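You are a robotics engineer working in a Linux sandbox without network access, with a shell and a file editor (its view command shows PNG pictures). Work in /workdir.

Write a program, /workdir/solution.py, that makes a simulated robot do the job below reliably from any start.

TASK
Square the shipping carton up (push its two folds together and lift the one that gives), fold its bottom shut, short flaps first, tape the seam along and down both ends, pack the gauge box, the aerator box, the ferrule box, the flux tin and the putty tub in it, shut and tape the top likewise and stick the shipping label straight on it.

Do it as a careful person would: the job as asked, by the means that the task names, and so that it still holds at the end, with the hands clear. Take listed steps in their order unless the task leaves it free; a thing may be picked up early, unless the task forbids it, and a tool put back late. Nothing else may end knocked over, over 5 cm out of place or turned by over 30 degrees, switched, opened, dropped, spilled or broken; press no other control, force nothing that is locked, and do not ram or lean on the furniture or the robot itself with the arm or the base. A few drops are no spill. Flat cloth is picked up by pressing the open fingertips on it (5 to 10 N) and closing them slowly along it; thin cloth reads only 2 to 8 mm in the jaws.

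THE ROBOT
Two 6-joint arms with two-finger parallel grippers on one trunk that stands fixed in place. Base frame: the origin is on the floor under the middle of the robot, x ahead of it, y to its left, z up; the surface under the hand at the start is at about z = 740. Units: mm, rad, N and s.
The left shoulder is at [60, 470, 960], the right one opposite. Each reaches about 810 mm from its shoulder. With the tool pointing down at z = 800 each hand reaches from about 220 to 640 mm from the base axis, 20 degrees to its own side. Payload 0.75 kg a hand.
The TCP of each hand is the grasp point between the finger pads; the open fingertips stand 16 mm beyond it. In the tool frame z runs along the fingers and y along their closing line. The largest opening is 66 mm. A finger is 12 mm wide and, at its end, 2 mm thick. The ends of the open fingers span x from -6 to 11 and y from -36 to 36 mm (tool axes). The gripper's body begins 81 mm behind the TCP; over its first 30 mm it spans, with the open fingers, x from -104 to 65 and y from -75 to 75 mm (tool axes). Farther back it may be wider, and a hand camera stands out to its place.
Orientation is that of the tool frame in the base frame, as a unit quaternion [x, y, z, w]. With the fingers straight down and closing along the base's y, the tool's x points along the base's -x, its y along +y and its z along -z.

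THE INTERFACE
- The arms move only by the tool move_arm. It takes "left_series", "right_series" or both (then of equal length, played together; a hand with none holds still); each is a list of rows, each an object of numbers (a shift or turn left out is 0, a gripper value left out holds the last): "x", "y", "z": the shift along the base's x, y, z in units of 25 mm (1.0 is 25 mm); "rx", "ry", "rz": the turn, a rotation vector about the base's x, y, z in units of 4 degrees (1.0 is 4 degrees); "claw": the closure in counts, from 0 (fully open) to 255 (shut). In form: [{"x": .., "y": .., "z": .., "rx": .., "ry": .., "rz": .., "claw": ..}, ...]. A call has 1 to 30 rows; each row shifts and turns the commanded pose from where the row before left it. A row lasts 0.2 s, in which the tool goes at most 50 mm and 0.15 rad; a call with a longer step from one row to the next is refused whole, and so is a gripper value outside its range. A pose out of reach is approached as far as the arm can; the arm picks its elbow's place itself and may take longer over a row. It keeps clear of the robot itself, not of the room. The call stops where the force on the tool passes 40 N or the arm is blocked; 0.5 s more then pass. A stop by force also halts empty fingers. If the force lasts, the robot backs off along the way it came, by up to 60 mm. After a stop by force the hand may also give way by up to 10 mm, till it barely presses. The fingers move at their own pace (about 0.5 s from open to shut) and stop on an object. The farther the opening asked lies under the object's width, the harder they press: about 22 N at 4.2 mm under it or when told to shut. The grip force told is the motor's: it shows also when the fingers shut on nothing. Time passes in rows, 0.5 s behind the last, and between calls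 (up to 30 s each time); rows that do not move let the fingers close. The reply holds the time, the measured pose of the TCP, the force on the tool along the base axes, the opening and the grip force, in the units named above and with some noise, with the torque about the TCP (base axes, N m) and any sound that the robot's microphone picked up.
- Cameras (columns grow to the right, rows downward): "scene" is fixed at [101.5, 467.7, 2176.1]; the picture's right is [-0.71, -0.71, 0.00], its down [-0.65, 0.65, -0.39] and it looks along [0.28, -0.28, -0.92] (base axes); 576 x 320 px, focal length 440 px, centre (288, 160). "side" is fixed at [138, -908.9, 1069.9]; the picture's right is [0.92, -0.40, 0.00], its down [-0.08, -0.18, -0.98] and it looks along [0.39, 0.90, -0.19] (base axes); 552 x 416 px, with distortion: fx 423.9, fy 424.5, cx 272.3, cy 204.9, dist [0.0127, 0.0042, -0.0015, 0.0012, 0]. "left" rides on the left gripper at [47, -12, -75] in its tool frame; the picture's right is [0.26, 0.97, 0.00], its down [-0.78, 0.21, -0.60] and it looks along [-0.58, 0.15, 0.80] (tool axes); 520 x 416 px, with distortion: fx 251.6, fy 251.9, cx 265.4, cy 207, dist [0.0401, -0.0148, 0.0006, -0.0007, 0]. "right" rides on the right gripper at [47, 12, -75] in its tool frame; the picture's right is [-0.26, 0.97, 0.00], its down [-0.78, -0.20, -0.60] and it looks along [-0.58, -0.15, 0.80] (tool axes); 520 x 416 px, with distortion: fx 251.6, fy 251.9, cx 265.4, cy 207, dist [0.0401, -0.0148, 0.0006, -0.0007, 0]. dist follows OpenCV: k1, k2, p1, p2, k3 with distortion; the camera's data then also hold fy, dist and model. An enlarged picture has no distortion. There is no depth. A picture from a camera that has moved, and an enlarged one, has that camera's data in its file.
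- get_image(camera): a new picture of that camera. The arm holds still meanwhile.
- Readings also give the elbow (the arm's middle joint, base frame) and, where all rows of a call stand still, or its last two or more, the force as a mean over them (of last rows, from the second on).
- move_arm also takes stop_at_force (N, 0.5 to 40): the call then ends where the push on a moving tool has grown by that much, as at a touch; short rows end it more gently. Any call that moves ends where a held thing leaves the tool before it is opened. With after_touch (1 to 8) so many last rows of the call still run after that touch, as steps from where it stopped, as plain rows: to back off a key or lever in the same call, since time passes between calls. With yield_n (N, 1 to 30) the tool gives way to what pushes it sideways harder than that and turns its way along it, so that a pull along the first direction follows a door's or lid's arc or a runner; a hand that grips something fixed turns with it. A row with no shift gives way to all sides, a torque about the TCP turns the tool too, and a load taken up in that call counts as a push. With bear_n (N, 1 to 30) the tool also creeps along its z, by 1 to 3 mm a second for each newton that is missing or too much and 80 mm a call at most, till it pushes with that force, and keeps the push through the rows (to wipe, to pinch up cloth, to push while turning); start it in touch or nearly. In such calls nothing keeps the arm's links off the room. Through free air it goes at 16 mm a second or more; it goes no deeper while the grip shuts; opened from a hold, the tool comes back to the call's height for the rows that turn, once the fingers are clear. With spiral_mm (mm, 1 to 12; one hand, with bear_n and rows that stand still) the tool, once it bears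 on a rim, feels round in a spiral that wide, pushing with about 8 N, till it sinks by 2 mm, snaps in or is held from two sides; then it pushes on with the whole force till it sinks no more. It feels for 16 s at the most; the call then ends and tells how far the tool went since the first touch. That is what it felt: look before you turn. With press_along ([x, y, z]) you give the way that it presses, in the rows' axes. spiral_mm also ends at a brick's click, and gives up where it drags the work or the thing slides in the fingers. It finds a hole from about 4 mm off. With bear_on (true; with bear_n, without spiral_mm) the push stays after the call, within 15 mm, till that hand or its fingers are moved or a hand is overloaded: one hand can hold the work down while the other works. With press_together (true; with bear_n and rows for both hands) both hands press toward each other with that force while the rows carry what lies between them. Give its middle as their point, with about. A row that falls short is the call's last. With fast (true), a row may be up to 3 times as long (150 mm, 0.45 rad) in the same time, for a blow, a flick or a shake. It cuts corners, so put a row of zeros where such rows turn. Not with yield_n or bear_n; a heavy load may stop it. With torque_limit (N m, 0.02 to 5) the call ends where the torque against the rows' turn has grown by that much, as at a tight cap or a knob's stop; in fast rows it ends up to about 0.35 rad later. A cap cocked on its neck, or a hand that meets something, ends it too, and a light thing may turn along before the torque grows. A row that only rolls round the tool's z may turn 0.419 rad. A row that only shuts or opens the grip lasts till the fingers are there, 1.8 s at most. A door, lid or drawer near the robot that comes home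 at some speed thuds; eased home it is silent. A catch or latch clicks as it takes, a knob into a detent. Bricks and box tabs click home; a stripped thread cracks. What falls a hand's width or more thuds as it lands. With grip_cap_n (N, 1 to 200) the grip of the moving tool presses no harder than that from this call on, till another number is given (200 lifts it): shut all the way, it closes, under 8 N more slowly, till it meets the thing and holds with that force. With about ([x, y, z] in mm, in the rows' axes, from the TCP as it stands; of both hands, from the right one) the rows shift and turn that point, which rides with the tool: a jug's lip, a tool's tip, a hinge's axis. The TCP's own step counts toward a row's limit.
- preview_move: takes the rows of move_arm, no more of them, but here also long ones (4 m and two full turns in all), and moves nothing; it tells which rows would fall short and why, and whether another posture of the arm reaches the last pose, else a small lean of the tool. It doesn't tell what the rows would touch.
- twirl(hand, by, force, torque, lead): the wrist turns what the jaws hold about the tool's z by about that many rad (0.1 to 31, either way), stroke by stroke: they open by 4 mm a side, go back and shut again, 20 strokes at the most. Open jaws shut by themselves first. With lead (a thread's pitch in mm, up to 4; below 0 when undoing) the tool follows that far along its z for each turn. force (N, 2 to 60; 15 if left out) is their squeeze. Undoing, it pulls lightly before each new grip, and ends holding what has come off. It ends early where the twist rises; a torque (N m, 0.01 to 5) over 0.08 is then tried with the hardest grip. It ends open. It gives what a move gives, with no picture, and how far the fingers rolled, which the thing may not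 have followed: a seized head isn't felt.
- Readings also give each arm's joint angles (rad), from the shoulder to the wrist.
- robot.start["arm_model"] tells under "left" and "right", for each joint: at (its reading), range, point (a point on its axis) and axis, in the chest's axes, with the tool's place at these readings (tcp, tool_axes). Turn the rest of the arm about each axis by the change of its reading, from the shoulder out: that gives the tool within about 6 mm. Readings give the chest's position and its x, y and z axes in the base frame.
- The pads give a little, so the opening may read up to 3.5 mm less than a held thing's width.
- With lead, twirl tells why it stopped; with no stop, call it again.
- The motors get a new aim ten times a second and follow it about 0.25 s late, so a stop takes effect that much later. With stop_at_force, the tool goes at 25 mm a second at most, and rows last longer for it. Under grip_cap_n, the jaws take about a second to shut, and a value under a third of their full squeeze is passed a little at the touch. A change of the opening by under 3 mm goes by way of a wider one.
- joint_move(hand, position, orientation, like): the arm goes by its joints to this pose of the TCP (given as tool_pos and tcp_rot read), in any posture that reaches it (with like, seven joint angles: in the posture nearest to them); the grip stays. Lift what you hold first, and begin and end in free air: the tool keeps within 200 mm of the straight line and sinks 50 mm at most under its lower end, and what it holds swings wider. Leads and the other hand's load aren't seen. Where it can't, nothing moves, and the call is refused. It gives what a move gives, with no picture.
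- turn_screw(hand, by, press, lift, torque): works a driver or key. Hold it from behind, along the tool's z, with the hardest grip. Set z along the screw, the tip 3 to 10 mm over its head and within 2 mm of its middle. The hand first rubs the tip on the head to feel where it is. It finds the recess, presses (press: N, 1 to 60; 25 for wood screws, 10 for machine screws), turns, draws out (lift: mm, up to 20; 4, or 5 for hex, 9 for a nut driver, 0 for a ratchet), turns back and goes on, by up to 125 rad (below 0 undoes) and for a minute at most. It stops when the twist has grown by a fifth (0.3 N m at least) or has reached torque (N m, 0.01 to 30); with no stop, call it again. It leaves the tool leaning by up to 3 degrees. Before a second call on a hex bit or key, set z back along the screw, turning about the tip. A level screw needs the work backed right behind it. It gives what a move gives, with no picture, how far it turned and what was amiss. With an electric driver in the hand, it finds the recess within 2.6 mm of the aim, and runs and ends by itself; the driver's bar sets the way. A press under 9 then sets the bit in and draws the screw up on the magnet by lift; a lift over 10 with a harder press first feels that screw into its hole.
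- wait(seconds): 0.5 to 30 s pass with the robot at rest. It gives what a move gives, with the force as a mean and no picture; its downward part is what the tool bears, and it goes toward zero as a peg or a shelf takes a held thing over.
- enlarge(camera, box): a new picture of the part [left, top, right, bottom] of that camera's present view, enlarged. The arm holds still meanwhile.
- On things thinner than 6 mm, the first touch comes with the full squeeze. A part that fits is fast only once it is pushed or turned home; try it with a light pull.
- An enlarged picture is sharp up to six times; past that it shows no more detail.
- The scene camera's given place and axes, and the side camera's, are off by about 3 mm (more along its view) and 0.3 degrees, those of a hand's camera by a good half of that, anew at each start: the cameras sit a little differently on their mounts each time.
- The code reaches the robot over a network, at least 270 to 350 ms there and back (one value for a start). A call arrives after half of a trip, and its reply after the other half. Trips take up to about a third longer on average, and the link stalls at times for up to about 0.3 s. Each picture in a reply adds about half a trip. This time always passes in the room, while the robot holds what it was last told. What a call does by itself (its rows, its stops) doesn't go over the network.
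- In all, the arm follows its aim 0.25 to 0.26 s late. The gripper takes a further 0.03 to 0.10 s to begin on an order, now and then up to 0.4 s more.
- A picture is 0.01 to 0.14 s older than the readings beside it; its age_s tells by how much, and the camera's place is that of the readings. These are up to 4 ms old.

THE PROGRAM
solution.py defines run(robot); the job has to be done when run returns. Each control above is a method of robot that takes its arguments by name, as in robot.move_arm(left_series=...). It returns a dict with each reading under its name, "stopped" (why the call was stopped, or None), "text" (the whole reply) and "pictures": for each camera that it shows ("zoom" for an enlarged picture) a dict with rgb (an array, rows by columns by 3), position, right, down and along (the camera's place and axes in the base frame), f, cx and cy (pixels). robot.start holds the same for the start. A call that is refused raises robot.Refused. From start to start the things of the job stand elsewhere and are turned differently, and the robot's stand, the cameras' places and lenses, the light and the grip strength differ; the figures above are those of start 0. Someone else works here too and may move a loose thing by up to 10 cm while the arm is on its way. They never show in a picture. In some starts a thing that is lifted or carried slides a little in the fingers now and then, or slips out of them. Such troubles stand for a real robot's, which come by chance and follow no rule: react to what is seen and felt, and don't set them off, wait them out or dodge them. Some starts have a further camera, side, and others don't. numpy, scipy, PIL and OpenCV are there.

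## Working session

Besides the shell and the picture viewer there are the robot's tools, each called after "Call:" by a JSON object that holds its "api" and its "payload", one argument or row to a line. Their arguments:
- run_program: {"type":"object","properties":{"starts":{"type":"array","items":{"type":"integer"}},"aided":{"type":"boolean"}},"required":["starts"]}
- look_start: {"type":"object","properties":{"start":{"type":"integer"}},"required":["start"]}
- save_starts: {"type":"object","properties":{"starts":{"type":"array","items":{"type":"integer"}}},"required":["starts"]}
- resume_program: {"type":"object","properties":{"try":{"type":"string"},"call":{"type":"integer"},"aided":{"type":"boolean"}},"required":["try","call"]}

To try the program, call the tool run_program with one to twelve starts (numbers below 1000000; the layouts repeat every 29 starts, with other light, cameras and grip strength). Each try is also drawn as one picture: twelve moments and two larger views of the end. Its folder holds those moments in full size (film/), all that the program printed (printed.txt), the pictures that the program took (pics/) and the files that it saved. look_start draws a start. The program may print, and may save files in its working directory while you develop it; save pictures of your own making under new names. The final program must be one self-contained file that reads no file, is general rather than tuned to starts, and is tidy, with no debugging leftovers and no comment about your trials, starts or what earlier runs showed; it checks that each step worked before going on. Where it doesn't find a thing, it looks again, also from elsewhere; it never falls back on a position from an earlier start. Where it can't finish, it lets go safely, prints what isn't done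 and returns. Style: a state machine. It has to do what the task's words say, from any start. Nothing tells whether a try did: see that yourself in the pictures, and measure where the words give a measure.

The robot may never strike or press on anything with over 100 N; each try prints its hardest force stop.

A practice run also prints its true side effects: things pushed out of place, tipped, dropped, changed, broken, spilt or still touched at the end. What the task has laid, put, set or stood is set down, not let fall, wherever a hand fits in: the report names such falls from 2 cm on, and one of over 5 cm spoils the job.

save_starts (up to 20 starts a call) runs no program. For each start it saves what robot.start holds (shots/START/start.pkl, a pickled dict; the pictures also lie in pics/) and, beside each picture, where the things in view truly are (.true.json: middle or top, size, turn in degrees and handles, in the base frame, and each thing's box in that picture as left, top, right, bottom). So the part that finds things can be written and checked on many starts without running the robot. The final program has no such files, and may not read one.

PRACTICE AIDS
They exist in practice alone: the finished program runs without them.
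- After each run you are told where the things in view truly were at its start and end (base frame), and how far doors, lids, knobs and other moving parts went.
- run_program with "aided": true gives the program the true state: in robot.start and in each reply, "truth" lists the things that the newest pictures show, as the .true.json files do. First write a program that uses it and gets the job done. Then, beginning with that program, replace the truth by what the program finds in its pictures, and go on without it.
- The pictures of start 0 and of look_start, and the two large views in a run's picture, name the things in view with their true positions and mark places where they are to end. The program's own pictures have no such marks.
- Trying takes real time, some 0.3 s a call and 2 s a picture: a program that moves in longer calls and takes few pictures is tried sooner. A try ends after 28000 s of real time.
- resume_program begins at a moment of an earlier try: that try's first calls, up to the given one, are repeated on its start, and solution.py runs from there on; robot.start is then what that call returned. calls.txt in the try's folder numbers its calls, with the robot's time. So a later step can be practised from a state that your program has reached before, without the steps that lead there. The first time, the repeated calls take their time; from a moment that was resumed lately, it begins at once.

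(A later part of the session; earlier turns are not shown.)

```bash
        return width - 5 < self.arm[h].width < width + 6 and self.arm[h].width > 1

    def clasp(self, h, width):
        """Shuts a hand; tells whether something of that width is in it."""
        self.grip({h: 0})
        return self.holds(h, width)

    def wait(self, seconds):''')
sub('c_rig.py','def rate(self, h, poses, but=None):','def rate(self, h, poses, but=None, squeeze=0):')
sub('c_rig.py','clearance(balls, self.obstacles(but)) / 60)','(clearance(balls, self.obstacles(but)) + squeeze) / 60)')
sub('c_rig.py','def enter(self, h, *plans, but=None):','def enter(self, h, *plans, but=None, bias=0.0):')
sub('c_rig.py','key=lambda k: marks[k][0])','key=lambda k: marks[k][0] - bias * k)')
sub('f_eye.py',"float(picture.scale(self.points().mean(0)))","min(float(picture.scale(self.points().mean(0))), 2.5)")
sub('f_eye.py',"for p, _ in pictures for thing in things}","for p, _ in pictures for thing in things\n                   if thing is carton or p.shows(p.pixel(thing.points().mean(0)))}")
sub('f_eye.py',"if (p, thing) in edges or reach < 10 and p.shows(p.pixel(thing.points().mean(0))):","if (p, thing) in edges or reach < 10:")
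sub('f_eye.py','''        if close and (self.glance(name, close, 25) or self.glance(name, close, 130, True)):
            return thing.frame()
''','')
sub('f_eye.py','''def find(self, name, close=None):
        """Looks for a thing: with the hand that is close to it, in the scene, past the arms, and from the hands."""''','''def find(self, name):
        """Looks for a thing: in the scene, again with the arms out of the way, and then from the hands."""''')
cut('k_tape.py','    def take(','    def put_back(','''    def take(self):
        rig, thing = self.rig, self.eye.things['gun']
        for _ in range(4):
            gun = self.eye.find('gun')
            plans = self.grasps(Frame(level(gun.origin, GUN_LEVEL), gun.yaw), self.GRIP)
            i = rig.enter(RIGHT, *plans)
            rig.go(RIGHT, plans[i][1], step=20, still=2)
            if self.eye.glance('gun', RIGHT, 25) and thing.frame().apart(gun) < 25:
                break
        else:
            raise Trouble('the tape gun does not keep its place')
        seen = thing.frame(GUN_LEVEL)
        self.home = self.home or seen
        high, low, over, grasp = self.grasps(seen, self.GRIP)[i]
        rig.go(RIGHT, over, step=15)
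        rig.settle(RIGHT)
        rig.go(RIGHT, grasp, step=10)
        rig.settle(RIGHT)
        if not rig.clasp(RIGHT, 22):
            rig.grip({RIGHT: OPEN})
            rig.go(RIGHT, over, high)
            raise Trouble('the fingers missed the handle of the tape gun')
        rig.room.pop('gun', None)
        self.arm.weight = 2.5
        rig.go(RIGHT, *[pose._replace(gap=None) for pose in (over, low, high)], step=15, still=3)
        self.measure()

    def measure(self):
        """Finds how the gun sits in the fingers."""
        if not self.rig.holds(RIGHT, 22):
            raise Trouble('the tape gun has left the fingers')
        axes = aim(X * cos(self.DIP) - Z * sin(self.DIP), x=X).T
        self.arm.point, self.in_hand = self.eye.held_gun(axes, vec(self.GRIP, 0, -2))
        self.arm.held = (np.column_stack([self.arm.point + GUN_BALLS[:, :3] @ self.in_hand.T, GUN_BALLS[:, 3]]),)

''')
sub('k_tape.py',"        self.eye.gun()\n","        self.eye.things['gun'].x[:] = *self.home.origin[:2], self.home.yaw\n        self.eye.enter_up('gun')\n")
sub('k_tape.py',"""        start = [self.roller(top, *k) for k in ((-165, 50, -25), (-165, -30, -15), (-150, -44, -3))]
        rig.enter(RIGHT, start + [self.roller(top, *k) for k in ((-116, 12, -17), (146, 10, -50), (132, -42, -58))])
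        rig.go(RIGHT, *start[1:], step=15)
""","""        rig.enter(RIGHT, [self.roller(top, *k) for k in ((-165, 50, -25), (-165, -30, -15), (-150, -44, -3),
                                                         (-116, 12, -17), (146, 10, -50), (132, -42, -58))])
        self.measure()
        rig.go(RIGHT, self.roller(top, -165, -30, -15), self.roller(top, -150, -44, -3), step=15)
""")
sub('k_tape.py',"whole = 'rip' in rig.heard and 'snap' not in rig.heard","whole = 'rip' in ' '.join(rig.heard) and 'snap' not in ' '.join(rig.heard)")
cut('l_label.py','    def take(',"        rig.go(RIGHT, before",'''    def take(self, top):
        rig, thing = self.rig, self.eye.things['label']
        for _ in range(4):
            self.eye.find('label')
            label = thing.frame(TABLE + FEEDER[2])
            self.roll = max((90, -90), key=lambda k: min(rig.rate(RIGHT, self.picks(label, k))[0],
                                                         rig.rate(RIGHT, self.lays(top, k))[0]))
            rig.enter(RIGHT, self.picks(label, self.roll))
            rig.settle(RIGHT, rounds=1, within=0)
            if self.eye.glance('label', RIGHT, 25) and thing.frame(label.origin[2]).apart(label) < 25:
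                break
        else:
            raise Trouble('the label does not keep its place')
        _, before, pinch, up, away = self.picks(thing.frame(label.origin[2]), self.roll)
''')
E
cat > dry2.py <<'E'
"""Kinematic dry run of the job on a layout: python3 dry2.py start [-v]"""
from vl import *
import types,traceback
def dry(S,verbose=False):
    st=pickle.load(open(f'shots/{S}/start.pkl','rb')); T=truth(S); LOG={}; now=['']
    class Rob:
        start=st; Refused=KeyError; t=0; n=0
        def __init__(s): s.r=dict(st,stopped=None,text=''); s.pose={h:Pose(np.array(st[h+'_tool_pos']),Rotation.from_quat(st[h+'_tcp_rot']).as_matrix()) for h in SIDES}; s.q={h:np.array(st[h+'_joint angles'])[[0,1,3,4,5,6]] for h in SIDES}
        def put(s,h,pose,q=None):
            s.pose[h]=pose; q=posture_near(h,pose,s.q[h] if q is None else q); sw=np.abs(q-s.q[h]).max(); s.q[h]=q
            s.r[h+'_tool_pos']=pose.p; s.r[h+'_tcp_rot']=Rotation.from_matrix(pose.R).as_quat(); s.r[h+'_joint angles']=np.insert(q,2,0)
            L=LOG.setdefault(now[0],{}); upd=lambda k,v:L.__setitem__(k,min(L.get(k,999),v))
            upd('lim'+h[0],min((q-Q_MIN).min(),(Q_MAX-q).min(),q[2]-.35)); upd('swing'+h[0],.6-sw); a=job.rig.arm[h]; b=arm_balls(h,q,a.gap,a.held)
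            upd('arms',clearance(b,[],arm_balls(OTHER[h],s.q[OTHER[h]],job.rig.arm[OTHER[h]].gap,job.rig.arm[OTHER[h]].held)))
            for n,boxes in job.rig.room.items():
                if n not in('lane','carton') and not(n in ITEMS and now[0] in('clear','pack')): upd(h[0]+':'+n[:5],clearance(b[6:] if n in('table','gun','label') else b,boxes))
        def move_arm(s,**k):
            s.n+=1; s.t+=.9
            for i in range(len(next(iter(k.values())))):
                s.t+=.2
                for h in SIDES:
                    if h+'_series' in k:
                        w=k[h+'_series'][i]; s.put(h,Pose(s.pose[h].p+25*vec(*[w.get(a,0) for a in 'xyz']),spin(np.radians([4*w.get('r'+a,0) for a in 'xyz']))@s.pose[h].R))
            return dict(s.r)
        def joint_move(s,hand,position,orientation,like): print('JUMP',now[0]); s.put(hand,Pose(np.array(position),Rotation.from_quat(orientation).as_matrix()),np.array(like)[[0,1,3,4,5,6]]); return dict(s.r)
        def wait(s,seconds): s.t+=seconds; return dict(s.r)
    Arm.command=lambda self,pose:(setattr(self,'q',posture_near(self.side,pose,self.q)),Pose(pose.p,pose.R))[1]
    rob=Rob(); job=Job(rob); eye=job.eye; Rig.holds=lambda *a:True; Rig.nudge=lambda *a:None
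    P=Picture(st['pictures']['scene']); P.develop(*eye.table[SCENE]); sb=eye.things['signboard']; sb.x=eye.match(P,sb,250,sb.turns).x
    for n,t in eye.things.items():
        k=T.get({'carton':'shipping carton','label':'shipping label'}.get(n,n))
        if k: t.x[:3]=*k['centre'][:2],wrap(k['yaw']+90,180) if n=='label' else k['yaw']
        elif n=='gun':
            f=eye.match(P,t,200,[10]); t.x[:]=f.x if f else {1:(405,-574,10),14:(405,-524,10)}.get(S,(405,-524,10))
        elif n in ITEMS: print('no',n)
        t.found=True; eye.enter_up(n)
    eye.look=lambda *a:None; eye.spot=lambda n,*a:(eye.enter_up(n),True)[1]; eye.adjust=lambda *a:None
    def held(axes,grip): R=axes@rot(Y,12); return R@(ROLLER-grip+vec(8,0,0)),R
    eye.held_gun=held; moved=[]; _f=job.packing.fetch; job.packing.fetch=lambda n:(_f(n),moved.append(n[:2]+str(job.packing.place(n).origin[:2].round().astype(int).tolist())))
    state='survey'; out=[]
    try:
        for _ in range(60):
            now[0]=state+('2' if job.rim==RIM_ON_BOTTOM and state in('fold','tape') else '')
            if state=='square': out.append('site%s'%job.carton.x[:3].round().astype(int).tolist())
            state=getattr(job,state)()
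            if not state: break
    except Trouble as e: out.append(f'TROUBLE {now[0]}: {e}')
    except Exception: traceback.print_exc()
    bad=[f"{s}({' '.join(f'{k}={v:.2f}' if k[:3] in('lim','swi') else f'{k}={v:.0f}' for k,v in L.items() if v<(0 if k[:3] in('lim','swi') else 3))})" for s,L in LOG.items()]
    print(S,f't{rob.t:.0f}',*moved,*out,'|',*[b for b in bad if '()' not in b],flush=True)
    return job
if __name__=='__main__':
    for S in sys.argv[1:]: dry(int(S))
E
time python3 dry2.py 15 0
```

```text
15 t342 pu[587, 392] fe[431, 392] site[488, -7, -87] TROUBLE fold: the right arm has no good way to do the next move | calibrate(swingl=-0.64) clear(l:table=-8) stand(l:trunk=0)
0 t399 pu[500, 465] fe[596, 441] site[480, 50, -90] TROUBLE fold: the right arm has no good way to do the next move | clear(l:table=-7) square(l:gauge=-0) stand(l:trunk=-0)
real	0m15.667s
user	0m13.886s
sys	0m0.312s
```

```bash
cd /workdir && ls && wc -l fin/*.py && cat fin/a_base.py fin/b_kin.py
```

```text
__pycache__
cal.pkl
data
dry.py
dry2.py
dryr.py
ed.py
exp
fin
last.sh
m.png
m0.png
m1.png
m2.png
mk.sh
mk2.sh
mont.py
pics
runs
shots
solution.py
src
start0
t1.py
t10.py
t11.py
t12.py
t13.py
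t14.py
t15.py
t16.py
t17.py
t18.py
t19.py
t2.py
t20.py
t21.py
t22.py
t23.py
t24.py
t25.py
t26.py
t27.py
t28.py
t29.py
t3.py
t30.py
t31.py
t4.py
t5.py
t6.py
t7.py
t8.py
t9.py
t_look.py
tl.py
vl.py
  132 fin/a_base.py
   99 fin/b_kin.py
  276 fin/c_rig.py
  102 fin/d_things.py
   48 fin/dev.py
  183 fin/e_sight.py
  239 fin/f_eye.py
  189 fin/g_items.py
  201 fin/h_square.py
  116 fin/i_fold.py
   71 fin/j_turn.py
  123 fin/k_tape.py
   58 fin/l_label.py
  130 fin/y_job.py
 1967 total
import copy
import itertools
import math
from collections import namedtuple

import cv2
import numpy as np
from scipy.ndimage import map_coordinates
from scipy.optimize import least_squares
from scipy.spatial.transform import Rotation

# ---------------------------------------------------------------- geometry (mm, degrees, N)

TABLE = 740.0
SIDES = LEFT, RIGHT = 'left', 'right'
SIGN, OTHER = {LEFT: 1.0, RIGHT: -1.0}, {LEFT: RIGHT, RIGHT: LEFT}
X, Y, Z = np.eye(3)
ZERO = np.zeros(3)
TIP = 16.0 * Z
CUBE = np.array(list(itertools.product((-1.0, 1.0), repeat=3)))

# Where a hand is to be, the force it is to push with there, and its opening (None: as it is).
Pose = namedtuple('Pose', 'p R push gap', defaults=(ZERO, None))
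Box = namedtuple('Box', 'centre R half')


class Trouble(Exception):
    """A step did not go as planned."""


def vec(*a):
    return np.array(a, float)


def norm(v):
    return float(np.linalg.norm(v))


def unit(v):
    return np.asarray(v, float) / norm(v)


def sin(deg):
    return math.sin(math.radians(deg))


def cos(deg):
    return math.cos(math.radians(deg))


def heading(deg):
    return vec(cos(deg), sin(deg), 0)


def bearing(v):
    return math.degrees(math.atan2(v[1], v[0]))


def wrap(deg, period=360):
    return (deg + period / 2) % period - period / 2


def level(p, z):
    return vec(p[0], p[1], z)


def spin(w):
    """The rotation by the vector w (rad)."""
    return cv2.Rodrigues(np.asarray(w, float))[0]


def rot(axis, deg):
    return spin(unit(axis) * math.radians(deg))


def turn_between(A, B):
    """The rotation vector (rad) that takes A to B."""
    return Rotation.from_matrix(B @ A.T).as_rotvec()


def angle(A, B):
    return math.degrees(math.acos(np.clip((np.trace(B @ A.T) - 1) / 2, -1, 1)))


def aim(z, y=None, x=None):
    """The tool's orientation with the fingers along z and the closing line near y, or its x near x."""
    z = unit(z)
    x = unit(np.cross(np.cross(z, x) if y is None else y, z))
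    return np.column_stack([x, np.cross(z, x), z])


def lean(way, dip):
    """Fingers pointing along a level direction and down by dip, closing level, the camera below."""
    return aim(way * cos(dip) - Z * sin(dip), x=-way * sin(dip) - Z * cos(dip))


def touch(point, R, tip=TIP, push=ZERO, gap=None):
    """The pose that brings a point of the tool to a point of the room."""
    return Pose(point - R @ np.asarray(tip, float), R, push, gap)


def shifted(pose, by):
    return Pose(pose.p + by, pose.R, ZERO, pose.gap)


def blend(a, b, t, point=ZERO):
    """The pose at t on the way from a to b, on which the given point of the tool goes straight."""
    R = spin(turn_between(a.R, b.R) * t) @ a.R
    p = (a.p + a.R @ point) * (1 - t) + (b.p + b.R @ point) * t - R @ point
    return Pose(p, R, a.push * (1 - t) + b.push * t, b.gap)


def upright(centre, yaw, size):
    return Box(np.asarray(centre, float), rot(Z, yaw), np.asarray(size, float) / 2)


def corners(box):
    return box.centre + (CUBE * box.half) @ box.R.T


def bounds(points):
    """The box round a symmetric set of points."""
    centre = points.mean(0)
    R = np.linalg.svd(points - centre, full_matrices=False)[2].T
    return Box(centre, R, np.abs((points - centre) @ R).max(0))


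def distance(points, box):
    """Signed distance of points from a box."""
    q = np.abs((points - box.centre) @ box.R) - box.half
    return np.linalg.norm(np.maximum(q, 0), axis=-1) + np.minimum(q.max(-1), 0)


# ---------------------------------------------------------------- the arm's shape and joints (rad)

UPPER, UPPER_BEND, FORE, HAND = 305.9, 0.1974, 300.0, 199.7
Q_MIN = vec(-3.054, -1.815, 0.035, -3.054, -1.833, -3.054)
Q_MAX = vec(3.054, 1.222, 3.107, 3.054, 2.199, 3.054)
TRUNK = upright((0, 0, 410), 0, (310, 1200, 820))
# Balls (x, y, z, radius) that fill a finger, from its pad outward, and the rest of the hand.
FINGER_BALLS = np.array([[2.5, 1, 10, 6], [1, 2, -12, 13], [0, 4, -46, 25]], float)
HAND_BALLS = np.array([[x, y, -85, 17] for x in (-14, 14) for y in (-58, -29, 0, 29, 58)]
                      + [[0, 0, -125, 35], [0, 0, -165, 35], [0, 0, -200, 42],
                         [-55, 0, -107, 27], [-86, 0, -107, 27], [47, 0, -78, 22]], float)


def shoulder(h):
    return vec(60, 470 * SIGN[h], 960)


def about_y(a):
    c, s = math.cos(a), math.sin(a)
    return np.array([[c, 0, s], [0, 1, 0], [-s, 0, c]])


def about_z(a):
    c, s = math.cos(a), math.sin(a)
    return np.array([[c, -s, 0], [s, c, 0], [0, 0, 1]])


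def forward(h, q):
    """The TCP, the tool's orientation, the joints' axes and a point on each of them."""
    m, s = -SIGN[h], shoulder(h)
    A = about_z(m * q[0])
    elbow = s + A @ about_y(q[1] + UPPER_BEND)[:, 2] * UPPER
    B = A @ about_y(q[1] + q[2])
    wrist = elbow + B[:, 2] * FORE
    C = B @ about_z(m * q[3])
    R = C @ about_y(q[4]) @ about_z(m * q[5])
    axes = np.array([m * Z, A[:, 1], A[:, 1], m * B[:, 2], C[:, 1], m * R[:, 2]])
    return wrist + R[:, 2] * HAND, R, axes, np.array([s, s, elbow, wrist, wrist, wrist])


def postures(h, pose):
    """The two sets of joint angles for a pose; the arm is stretched where the pose is too far."""
    m = -SIGN[h]
    w = pose.p - pose.R[:, 2] * HAND - shoulder(h)
    d = min(max(norm(w), 60), UPPER + FORE - 0.5)
    yaw, slope = math.atan2(w[1], w[0]), math.atan2(math.hypot(w[0], w[1]), w[2])
    upper = slope - math.acos((d * d + UPPER ** 2 - FORE ** 2) / (2 * d * UPPER))
    fore = slope + math.acos((d * d + FORE ** 2 - UPPER ** 2) / (2 * d * FORE))
    W = (about_z(yaw) @ about_y(fore)).T @ pose.R
    return [vec(m * yaw, upper - UPPER_BEND, fore - upper + UPPER_BEND, m * math.atan2(k * W[1, 2], k * W[0, 2]),
                k * math.acos(min(max(W[2, 2], -1), 1)), m * math.atan2(k * W[2, 1], -k * W[2, 0])) for k in (1, -1)]


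def posture_near(h, pose, q):
    return min((q + wrap(k - q, 2 * math.pi) for k in postures(h, pose)), key=lambda k: np.abs(k - q).sum())


def slack(q):
    """How far a posture is from the joints' ends, a stretched elbow and a straight wrist."""
    return min((q - Q_MIN).min(), (Q_MAX - q).min(), abs(q[4]) - 0.1, q[2] - 0.45)


def trace(h, poses, q):
    """The postures, from one near q on, that lead the hand through the poses."""
    found = [posture_near(h, poses[0], q)]
    for a, b in zip(poses, poses[1:]):
        n = 1 + int(max(norm(b.p - a.p) / 40, angle(a.R, b.R) / 10))
        for i in range(1, n + 1):
            found.append(posture_near(h, b if i == n else blend(a, b, i / n), found[-1]))
    return found


def ease(way):
    """The least slack along a list of postures; below zero where the arm cannot follow it."""
    swing = np.abs(np.diff(way, axis=0)).max(initial=0)
    return min(min(map(slack, way)), 0.9 - swing)


def hand_balls(pose, gap, held=()):
    fingers = [(FINGER_BALLS + vec(0, gap / 2, 0, 0)) * vec(1, side, 1, 1) for side in (1, -1)]
    balls = np.vstack([*fingers, HAND_BALLS, *held])
    return np.column_stack([pose.p + balls[:, :3] @ pose.R.T, balls[:, 3]])


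def arm_balls(h, q, gap, held=()):
    p, R, _, joints = forward(h, q)
    forearm = [[*(joints[2] * t + joints[3] * (1 - t)), 38] for t in (0.2, 0.4, 0.6, 0.8, 1.0)]
    return np.vstack([hand_balls(Pose(p, R), gap, held), forearm])


def clearance(balls, boxes, others=None):
    """The least distance of balls from boxes and from other balls."""
    least = min([(distance(balls[:, :3], box) - balls[:, 3]).min() for box in boxes], default=1000.0)
    if others is not None:
        apart = np.linalg.norm(balls[:, None, :3] - others[:, :3], axis=2) - balls[:, 3:] - others[:, 3]
        least = min(least, apart.min())
    return least
```

```bash
cd /workdir && cat fin/c_rig.py fin/d_things.py
```

```text
# ---------------------------------------------------------------- moving the arms

LAG = np.radians([0.3, 0.6, 0.5, 0.22, 0.18, 0.28])   # by which friction keeps each joint behind its aim
STIFFNESS = vec(70, 220, 220, 35, 65, 12) * 1000      # N mm / rad
SAG = (3.6, 4.0, 5.0)                                 # weight of upper arm, forearm and hand that the motors leave
OPEN = 66.0


class Arm:
    """One arm: what it reads, how far that is off, and what it was last told."""

    def __init__(self, side, reply):
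        self.side = side
        self.error = np.zeros(9)   # of the joints' readings (degrees) and of the shoulder's place
        self.let_go()
        self.read(reply)
        self.gap = self.width
        self.restart()

    def let_go(self):
        self.point, self.weight, self.held = TIP, 0.0, ()

    def read(self, reply):
        h = self.side
        self.joints = np.array(reply[h + '_joint angles'], float)[[0, 1, 3, 4, 5, 6]]
        self.reading = Pose(np.array(reply[h + '_tool_pos'], float),
                            Rotation.from_quat(reply[h + '_tcp_rot']).as_matrix())
        self.width = reply[h + '_gripper_width']

    def correct(self, pose, joints, error=None):
        """The true pose of something that rides on the hand, from the pose read for it."""
        error = self.error if error is None else error
        p0, R0 = forward(self.side, joints)[:2]
        p1, R1 = forward(self.side, joints + np.radians(error[:6]))[:2]
        D = R1 @ R0.T
        return Pose(p1 + error[6:] + D @ (pose.p - p0), D @ pose.R)

    def recalibrate(self, error):
        self.q = self.q + np.radians(error - self.error)[:6]
        p, R = forward(self.side, self.q)[:2]
        self.error, self.goal = error, Pose(p + error[6:], R)

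    def pose(self):
        return self.correct(self.reading, self.joints)

    def miss(self):
        """From where the tool's working point is to where it should be."""
        now = self.pose()
        return self.goal.p - now.p + (self.goal.R - now.R) @ self.point

    def restart(self):
        """The robot has made the measured pose the commanded one."""
        self.told, self.goal = self.reading, self.pose()
        self.q = self.joints + np.radians(self.error[:6])
        self.trim, self.play = np.zeros(3), np.zeros(6)

    def balls(self, q=None):
        return arm_balls(self.side, self.q if q is None else q, self.gap, self.held)

    def command(self, pose):
        """The pose to ask for so that the soft arm gets to this one and pushes as wanted."""
        q = posture_near(self.side, Pose(pose.p + self.trim - self.error[6:], pose.R), self.q)
        self.play = np.clip(self.play + (q - self.q) / math.radians(0.4), -1, 1)
        self.q = q
        p, R, axes, joints = forward(self.side, q)
        torque = np.cross(axes, p + R @ self.point - joints) @ pose.push
        loads = [((joints[1] + joints[2]) / 2, SAG[0], 2), ((joints[2] + joints[3]) / 2, SAG[1], 3),
                 (joints[3] + 90 * R[:, 2], SAG[2], 6), (p + R @ self.point / 2, self.weight, 6)]
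        for centre, weight, n in loads:
            torque[:n] += np.cross(axes[:n], centre - joints[:n])[:, 2] * weight
        return Pose(*forward(self.side, q - np.radians(self.error[:6]) + LAG * self.play + torque / STIFFNESS)[:2])

    def row(self, pose):
        """The next row of move_arm on the way to a pose."""
        want = self.command(pose)
        shift, turn = want.p - self.told.p, turn_between(self.told.R, want.R)
        shift *= min(1, 49 / (norm(shift) + 1e-9))
        turn *= min(1, 0.148 / (norm(turn) + 1e-9))
        self.told, self.goal = Pose(self.told.p + shift, spin(turn) @ self.told.R), pose
        row = dict(zip(('x', 'y', 'z', 'rx', 'ry', 'rz'), map(float, [*shift / 25, *np.degrees(turn) / 4])))
        if pose.gap is not None and abs(pose.gap - self.gap) > 3:
            row['claw'], self.gap = claw(pose.gap), pose.gap
        return row


def claw(gap):
    return round(255 * (1 - min(max(gap, 0), OPEN) / OPEN))


class Rig:
    """Both arms and the cameras; `room` holds the boxes that free moves keep away from."""

    def __init__(self, robot):
        self.robot = robot
        self.arm = {h: Arm(h, robot.start) for h in SIDES}
        self.room = {'trunk': [TRUNK], 'table': [upright((600, 0, TABLE - 200), 0, (800, 1500, 400))]}
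        self.heard = []

    def call(self, name, **arguments):
        reply = getattr(self.robot, name)(**arguments)
        for arm in self.arm.values():
            if arm.side + '_tool_pos' in reply:
                arm.read(reply)
        self.heard += [line[7:] for line in reply['text'].split('\n') if line.startswith('heard')]
        return reply

    def send(self, series):
        """Plays rows; says why they were cut short, if they were."""
        for i in range(0, len(next(iter(series.values()))), 30):
            reply = self.call('move_arm', **{h + '_series': rows[i:i + 30] for h, rows in series.items()})
            why = reply['stopped'] or ('out of reach' if 'out of reach' in reply['text'] else None)
            if why:
                idle = {h: arm.goal for h, arm in self.arm.items() if h not in series and norm(arm.goal.push) > 0}
                for h, arm in self.arm.items():
                    if reply['stopped'] or h in series:
                        arm.restart()
                if idle and reply['stopped']:
                    self.move(idle)
                return why
        return None

    def move(self, paths, step=35, turn=7, still=0, must=True):
        """Leads each hand through its poses, the two in step, by at most step mm and turn degrees a row."""
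        paths = {h: [path] if isinstance(path, Pose) else path for h, path in paths.items()}
        series = {h: [] for h in paths}
        for i in range(max(map(len, paths.values()))):
            legs = {h: (self.arm[h].goal, path[min(i, len(path) - 1)], self.arm[h].gap) for h, path in paths.items()}
            n = max(1, *(math.ceil(max((norm(b.p - a.p) + 1.5 * norm(b.push - a.push)) / step, angle(a.R, b.R) / turn))
                         for a, b, _ in legs.values()))
            for h, (a, b, gap) in legs.items():
                stages = 0 if b.gap is None else max(1, int(abs(b.gap - gap) / 5))
                for k in range(1, n + 1):
                    opening = gap + (b.gap - gap) * (k * stages // n) / stages if stages else None
                    series[h].append(self.arm[h].row(blend(a, b, k / n, self.arm[h].point)._replace(gap=opening)))
        why = self.send({h: rows + [{}] * still for h, rows in series.items()})
        if why and must:
            raise Trouble('a move was cut short: ' + why[:90])
        return not why

    def go(self, h, *poses, **pace):
        return self.move({h: list(poses)}, **pace)

    def shift(self, h, by, **pace):
        return self.go(h, shifted(self.arm[h].goal, by), **pace)

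    def settle(self, *hands, rounds=2, within=1.5):
        """Takes out what the free hands are still off their aim."""
        for _ in range(rounds):
            off = [h for h in hands if norm(self.arm[h].miss()) > within]
            if not off:
                return
            for h in off:
                self.nudge(h, self.arm[h].miss())
            self.move({h: self.arm[h].goal for h in off}, still=1)

    def nudge(self, h, by):
        trim = self.arm[h].trim + by
        self.arm[h].trim = trim * min(1, 30 / (norm(trim) + 1e-9))

    def follow(self, paths, **pace):
        """Like move, but makes up after each pose for what the work has held the hands back by."""
        before = {h: self.arm[h].trim for h in paths}
        for i in range(max(map(len, paths.values()))):
            poses = {h: path[min(i, len(path) - 1)] for h, path in paths.items()}
            if not self.move(poses, must=False, **pace):
                self.move(poses, **pace)
            for h in paths:
                self.nudge(h, 0.6 * self.arm[h].miss())
        for h in paths:
            self.arm[h].trim = before[h]

    def grip(self, gaps):
        """Opens or shuts resting hands; a gap of zero grips hard."""
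        for h, gap in gaps.items():
            self.arm[h].gap = gap
        self.send({h: [{'claw': claw(gap)}, {}, {}] for h, gap in gaps.items()})

    def holds(self, h, width):
        return width - 5 < self.arm[h].width < width + 6 and self.arm[h].width > 1

    def clasp(self, h, width):
        """Shuts a hand; tells whether something of that width is in it."""
        self.grip({h: 0})
        return self.holds(h, width)

    def wait(self, seconds):
        self.call('wait', seconds=seconds)

    def obstacles(self, but=()):
        return [box for name, boxes in self.room.items() if name not in but for box in boxes]

    def rate(self, h, poses, but=None, squeeze=0):
        """The best posture to begin the poses in, and a mark for them that is above zero if they can be done."""
        best = None
        for q in postures(h, poses[0]):
            way = trace(h, poses, q)
            mark = min(ease(way), 0.3)
            if but is not None and mark > 0:
                gap = OPEN if poses[0].gap is None else poses[0].gap
                balls = np.vstack([arm_balls(h, k, gap, self.arm[h].held) for k in way])
                mark = min(mark, (clearance(balls, self.obstacles(but)) + squeeze) / 60)
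            mark *= 1 - 0.03 * np.abs(q - self.arm[h].q).sum() * np.sign(mark)
            if best is None or mark > best[0]:
                best = mark, q
        return best

    def enter(self, h, *plans, but=None, bias=0.0):
        """Goes through free air to the first pose of the best plan, and tells which that is."""
        marks = [self.rate(h, plan, but) for plan in plans]
        i = max(range(len(plans)), key=lambda k: marks[k][0] - bias * k)
        if marks[i][0] < -0.08:
            raise Trouble(f'the {h} arm has no good way to do the next move')
        self.travel(h, marks[i][1], plans[i][0].gap)
        return i

    def routes(self, h, q):
        """Lists of postures from the present one to q, the shorter ones first."""
        def raised(k, by):
            p, R = forward(h, k)[:2]
            inward = unit(level(shoulder(h) - p, 0))
            for back in (0, 40, 80, 120):
                high = posture_near(h, Pose(p + by * Z + back * inward, R), k)
                if high[2] > 0.5 and np.abs(high - k).max() < 1.2 and (np.clip(high, Q_MIN, Q_MAX) == high).all():
                    return high
            return k - vec(0, by / 450, 0, 0, 0, 0)

        now = self.arm[h].q
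        yield [now, q]
        for a, b in sorted(itertools.product((0, 70, 150, 250), repeat=2), key=sum)[1:]:
            yield [now, raised(now, a), raised(q, b), q]
        for a, yaw in itertools.product((70, 150), ((now[0] + q[0]) / 2, 0.2)):
            start, end = raised(now, a), raised(q, a)
            yield [now, start, vec(yaw, -0.6, 1.9, *start[3:]), vec(yaw, -0.6, 1.9, *end[3:]), end, q]

    def travel(self, h, q, gap=None):
        """Takes the arm to a posture by a way that keeps clear of the room and of the other arm."""
        arm, other, boxes = self.arm[h], self.arm[OTHER[h]].balls(), self.obstacles()
        ends = [clearance(arm.balls(k), boxes, other) for k in (arm.q, q)]
        best = None
        for route in self.routes(h, q):
            way = [a + (b - a) * t for a, b in zip(route, route[1:])
                   for t in np.linspace(0, 1, 1 + math.ceil(max(np.abs(b - a)[:3].max() / 0.07, np.abs(b - a).max() / 0.1)))[1:]]
            room = [clearance(arm.balls(k), boxes, other) - min(25, ends[0] + 4 * i, ends[1] + 4 * (len(way) - 1 - i))
                    for i, k in enumerate(way)]
            if best is None or min(room, default=0) > best[0]:
                best = min(room, default=0), way
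            if best[0] > -3:
                break
        if best[0] < -20:
            raise Trouble(f'no free way for the {h} arm')
        arm.trim = np.zeros(3)
        poses = [Pose(p + arm.error[6:], R) for p, R, _, _ in (forward(h, k) for k in best[1] or [q])]
        poses[-1] = poses[-1]._replace(gap=gap)
        arrived = self.go(h, *poses, step=48, turn=8.4, must=False)
        if not arrived or np.abs(arm.joints - q).max() > 0.5:
            self.jump(h, poses[-1], q)

    def jump(self, h, pose, q):
        """Lets the robot itself find the way to a posture."""
        arm = self.arm[h]
        arm.q = q
        want = arm.command(pose)
        try:
            reply = self.call('joint_move', hand=h, position=want.p.tolist(), like=np.insert(q, 2, 0).tolist(),
                              orientation=Rotation.from_matrix(want.R).as_quat().tolist())
        except self.robot.Refused as refusal:
            arm.q = arm.joints + np.radians(arm.error[:6])
            raise Trouble(f'the {h} arm cannot get there: {refusal}')
        arm.told, arm.goal = want, pose
        if reply['stopped']:
            for each in self.arm.values():
                each.restart()
            raise Trouble('a move was cut short: ' + reply['stopped'][:90])
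        self.go(h, pose)


# ---------------------------------------------------------------- the things of the job

LONG, SHORT, FLAP, BOARD = 240.0, 170.0, 85.0, 3.5   # the carton's inner length and width, a flap's depth
LONG_WALL, SHORT_WALL = 101.0, 94.0                  # the walls' heights
END, SIDE = (LONG + BOARD) / 2, (SHORT + BOARD) / 2  # from the carton's middle to the hinges of its flaps
RIM_ON_FLAPS, RIM_ON_BOTTOM = TABLE + FLAP + LONG_WALL, TABLE + BOARD / 2 + LONG_WALL
LABEL, FEEDER = vec(114, 76, 0.4), vec(120, 118, 75)
SIGNBOARD = vec(150, 420, 265)
ROLL, ROLLER = vec(131.5, 26, 0), vec(235, -33.5, 0)   # from the middle of the gun's handle, which points along x
HANDLE = np.vstack([vec(8, 0, 0) + CUBE * (63, *half) for half in ((11, 12), (7, 16))])
GUN_LEVEL = TABLE + 29
# Balls that fill the gun, from its roller.
GUN_BALLS = np.array([[0, 0, w, 13] for w in (-16, 0, 16)] + [[-30, 15, w, 18] for w in (-12, 12)]
                     + [[-105 + 28 * cos(a), 59.5 + 28 * sin(a), 0, 28] for a in range(0, 360, 45)]
                     + [[s, 33.5, 0, 16] for s in range(-290, -160, 30)], float)
CIRCLE = np.array([[cos(a), sin(a), z] for a in range(0, 360, 12) for z in (-1, 1)])

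Item = namedtuple('Item', 'colour size round')
ITEMS = {'gauge box': Item('green', vec(78, 54, 36), False), 'aerator box': Item('blue', vec(60, 45, 30), False),
         'ferrule box': Item('purple', vec(70, 40, 28), False), 'flux tin': Item('red', vec(54, 54, 24), True),
         'putty tub': Item('yellow', vec(54, 54, 38), True)}


class Frame:
    """A place with a heading: u runs along it, v to the left of it."""

    def __init__(self, origin, yaw):
        self.origin, self.yaw = np.asarray(origin, float), float(yaw)
        self.u, self.v = heading(yaw), heading(yaw + 90)

    def at(self, i, j, z=0.0):
        return self.origin + i * self.u + j * self.v + z * Z

    def of(self, p):
        return (p - self.origin) @ rot(Z, self.yaw)

    def toward(self, other, t):
        return Frame(self.origin + t * (other.origin - self.origin), self.yaw + t * wrap(other.yaw - self.yaw))

    def apart(self, other, lever=120):
        """By how much a point at the lever's end differs between two frames."""
        return norm(self.origin - other.origin) + lever * abs(math.radians(wrap(self.yaw - other.yaw)))

    def box(self, centre, size):
        return upright(self.at(*centre), self.yaw, size)


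# A shape turns numbers (x, y, heading, ...) into convex parts, each given by its corners.

def carton_parts(centre, a, w, t, skew, upper, lower):
    """Long walls along a and facing w, the short ones at the skew to them; t points to the upper flaps."""
    b, n = a * cos(skew) + w * sin(skew), w * cos(skew) - a * sin(skew)
    walls = [(-LONG / 2 * a, b, n, SHORT, SHORT_WALL), (LONG / 2 * a, b, -n, SHORT, SHORT_WALL),
             (-SHORT / 2 * b, a, -w, LONG, LONG_WALL), (SHORT / 2 * b, a, w, LONG, LONG_WALL)]
    parts = []
    for (middle, along, out, length, height), *bends in zip(walls, upper, lower):
        middle = centre + middle + BOARD / 2 * out
        parts.append(middle + CUBE @ [along * length / 2, out * BOARD / 2, t * height / 2])
        for way, bend in zip((t, -t), bends):
            d, m = way * cos(bend) - out * sin(bend), out * cos(bend) + way * sin(bend)
            parts.append(middle + way * height / 2 + d * FLAP / 2
                         + CUBE @ [along * (length / 2 - BOARD), d * FLAP / 2, m * BOARD / 2])
    return parts


def lying_carton(x):
    """x: the middle of the wall that it lies on, its heading, and how far it is opened."""
    at = Frame(level(x, TABLE + BOARD), x[2])
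    return carton_parts(at.at(SHORT / 2 * cos(x[3]), 0, SHORT / 2 * sin(x[3])), at.u, Z, at.v, x[3], [0] * 4, [0] * 4)


def standing_carton(rim):
    """x: its middle, its heading, its skew, and the bends of the upper flaps at -u, +u, -v and +v."""
    lower = [0 if rim == RIM_ON_FLAPS else 90] * 4
    return lambda x: carton_parts(level(x, rim - LONG_WALL / 2), heading(x[2]), heading(x[2] + 90), Z, x[3], x[4:], lower)


def solid(size, foot=TABLE, corners_of=CUBE):
    return lambda x: [level(x, foot + size[2] / 2) + (corners_of * size / 2) @ rot(Z, x[2]).T]


def gun_parts(handle, R):
    return [handle + HANDLE @ R.T, handle + (ROLL + CIRCLE * (53.5, 53.5, 24)) @ R.T]


def lying_gun(x):
    return gun_parts(level(x, GUN_LEVEL), rot(Z, x[2]))


def gun_bulk(x):
    return lying_gun(x) + [corners(Frame(level(x, GUN_LEVEL), x[2]).box((200, -15, 0), (100, 70, 58)))]


def feeder(x):
    return [corners(Frame(level(x, TABLE), x[2]).box((26, 0, FEEDER[2] / 2), FEEDER)), *solid(LABEL, TABLE + FEEDER[2])(x)]


def signboard(x):
    """x: the middle of its foot and the way that it leans."""
    at = Frame(level(x, TABLE), x[2])
    return [np.array([at.at(k * SIGNBOARD[0], j * SIGNBOARD[1], k * SIGNBOARD[2]) for k in (0, 1) for j in (-0.5, 0.5)])]
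```

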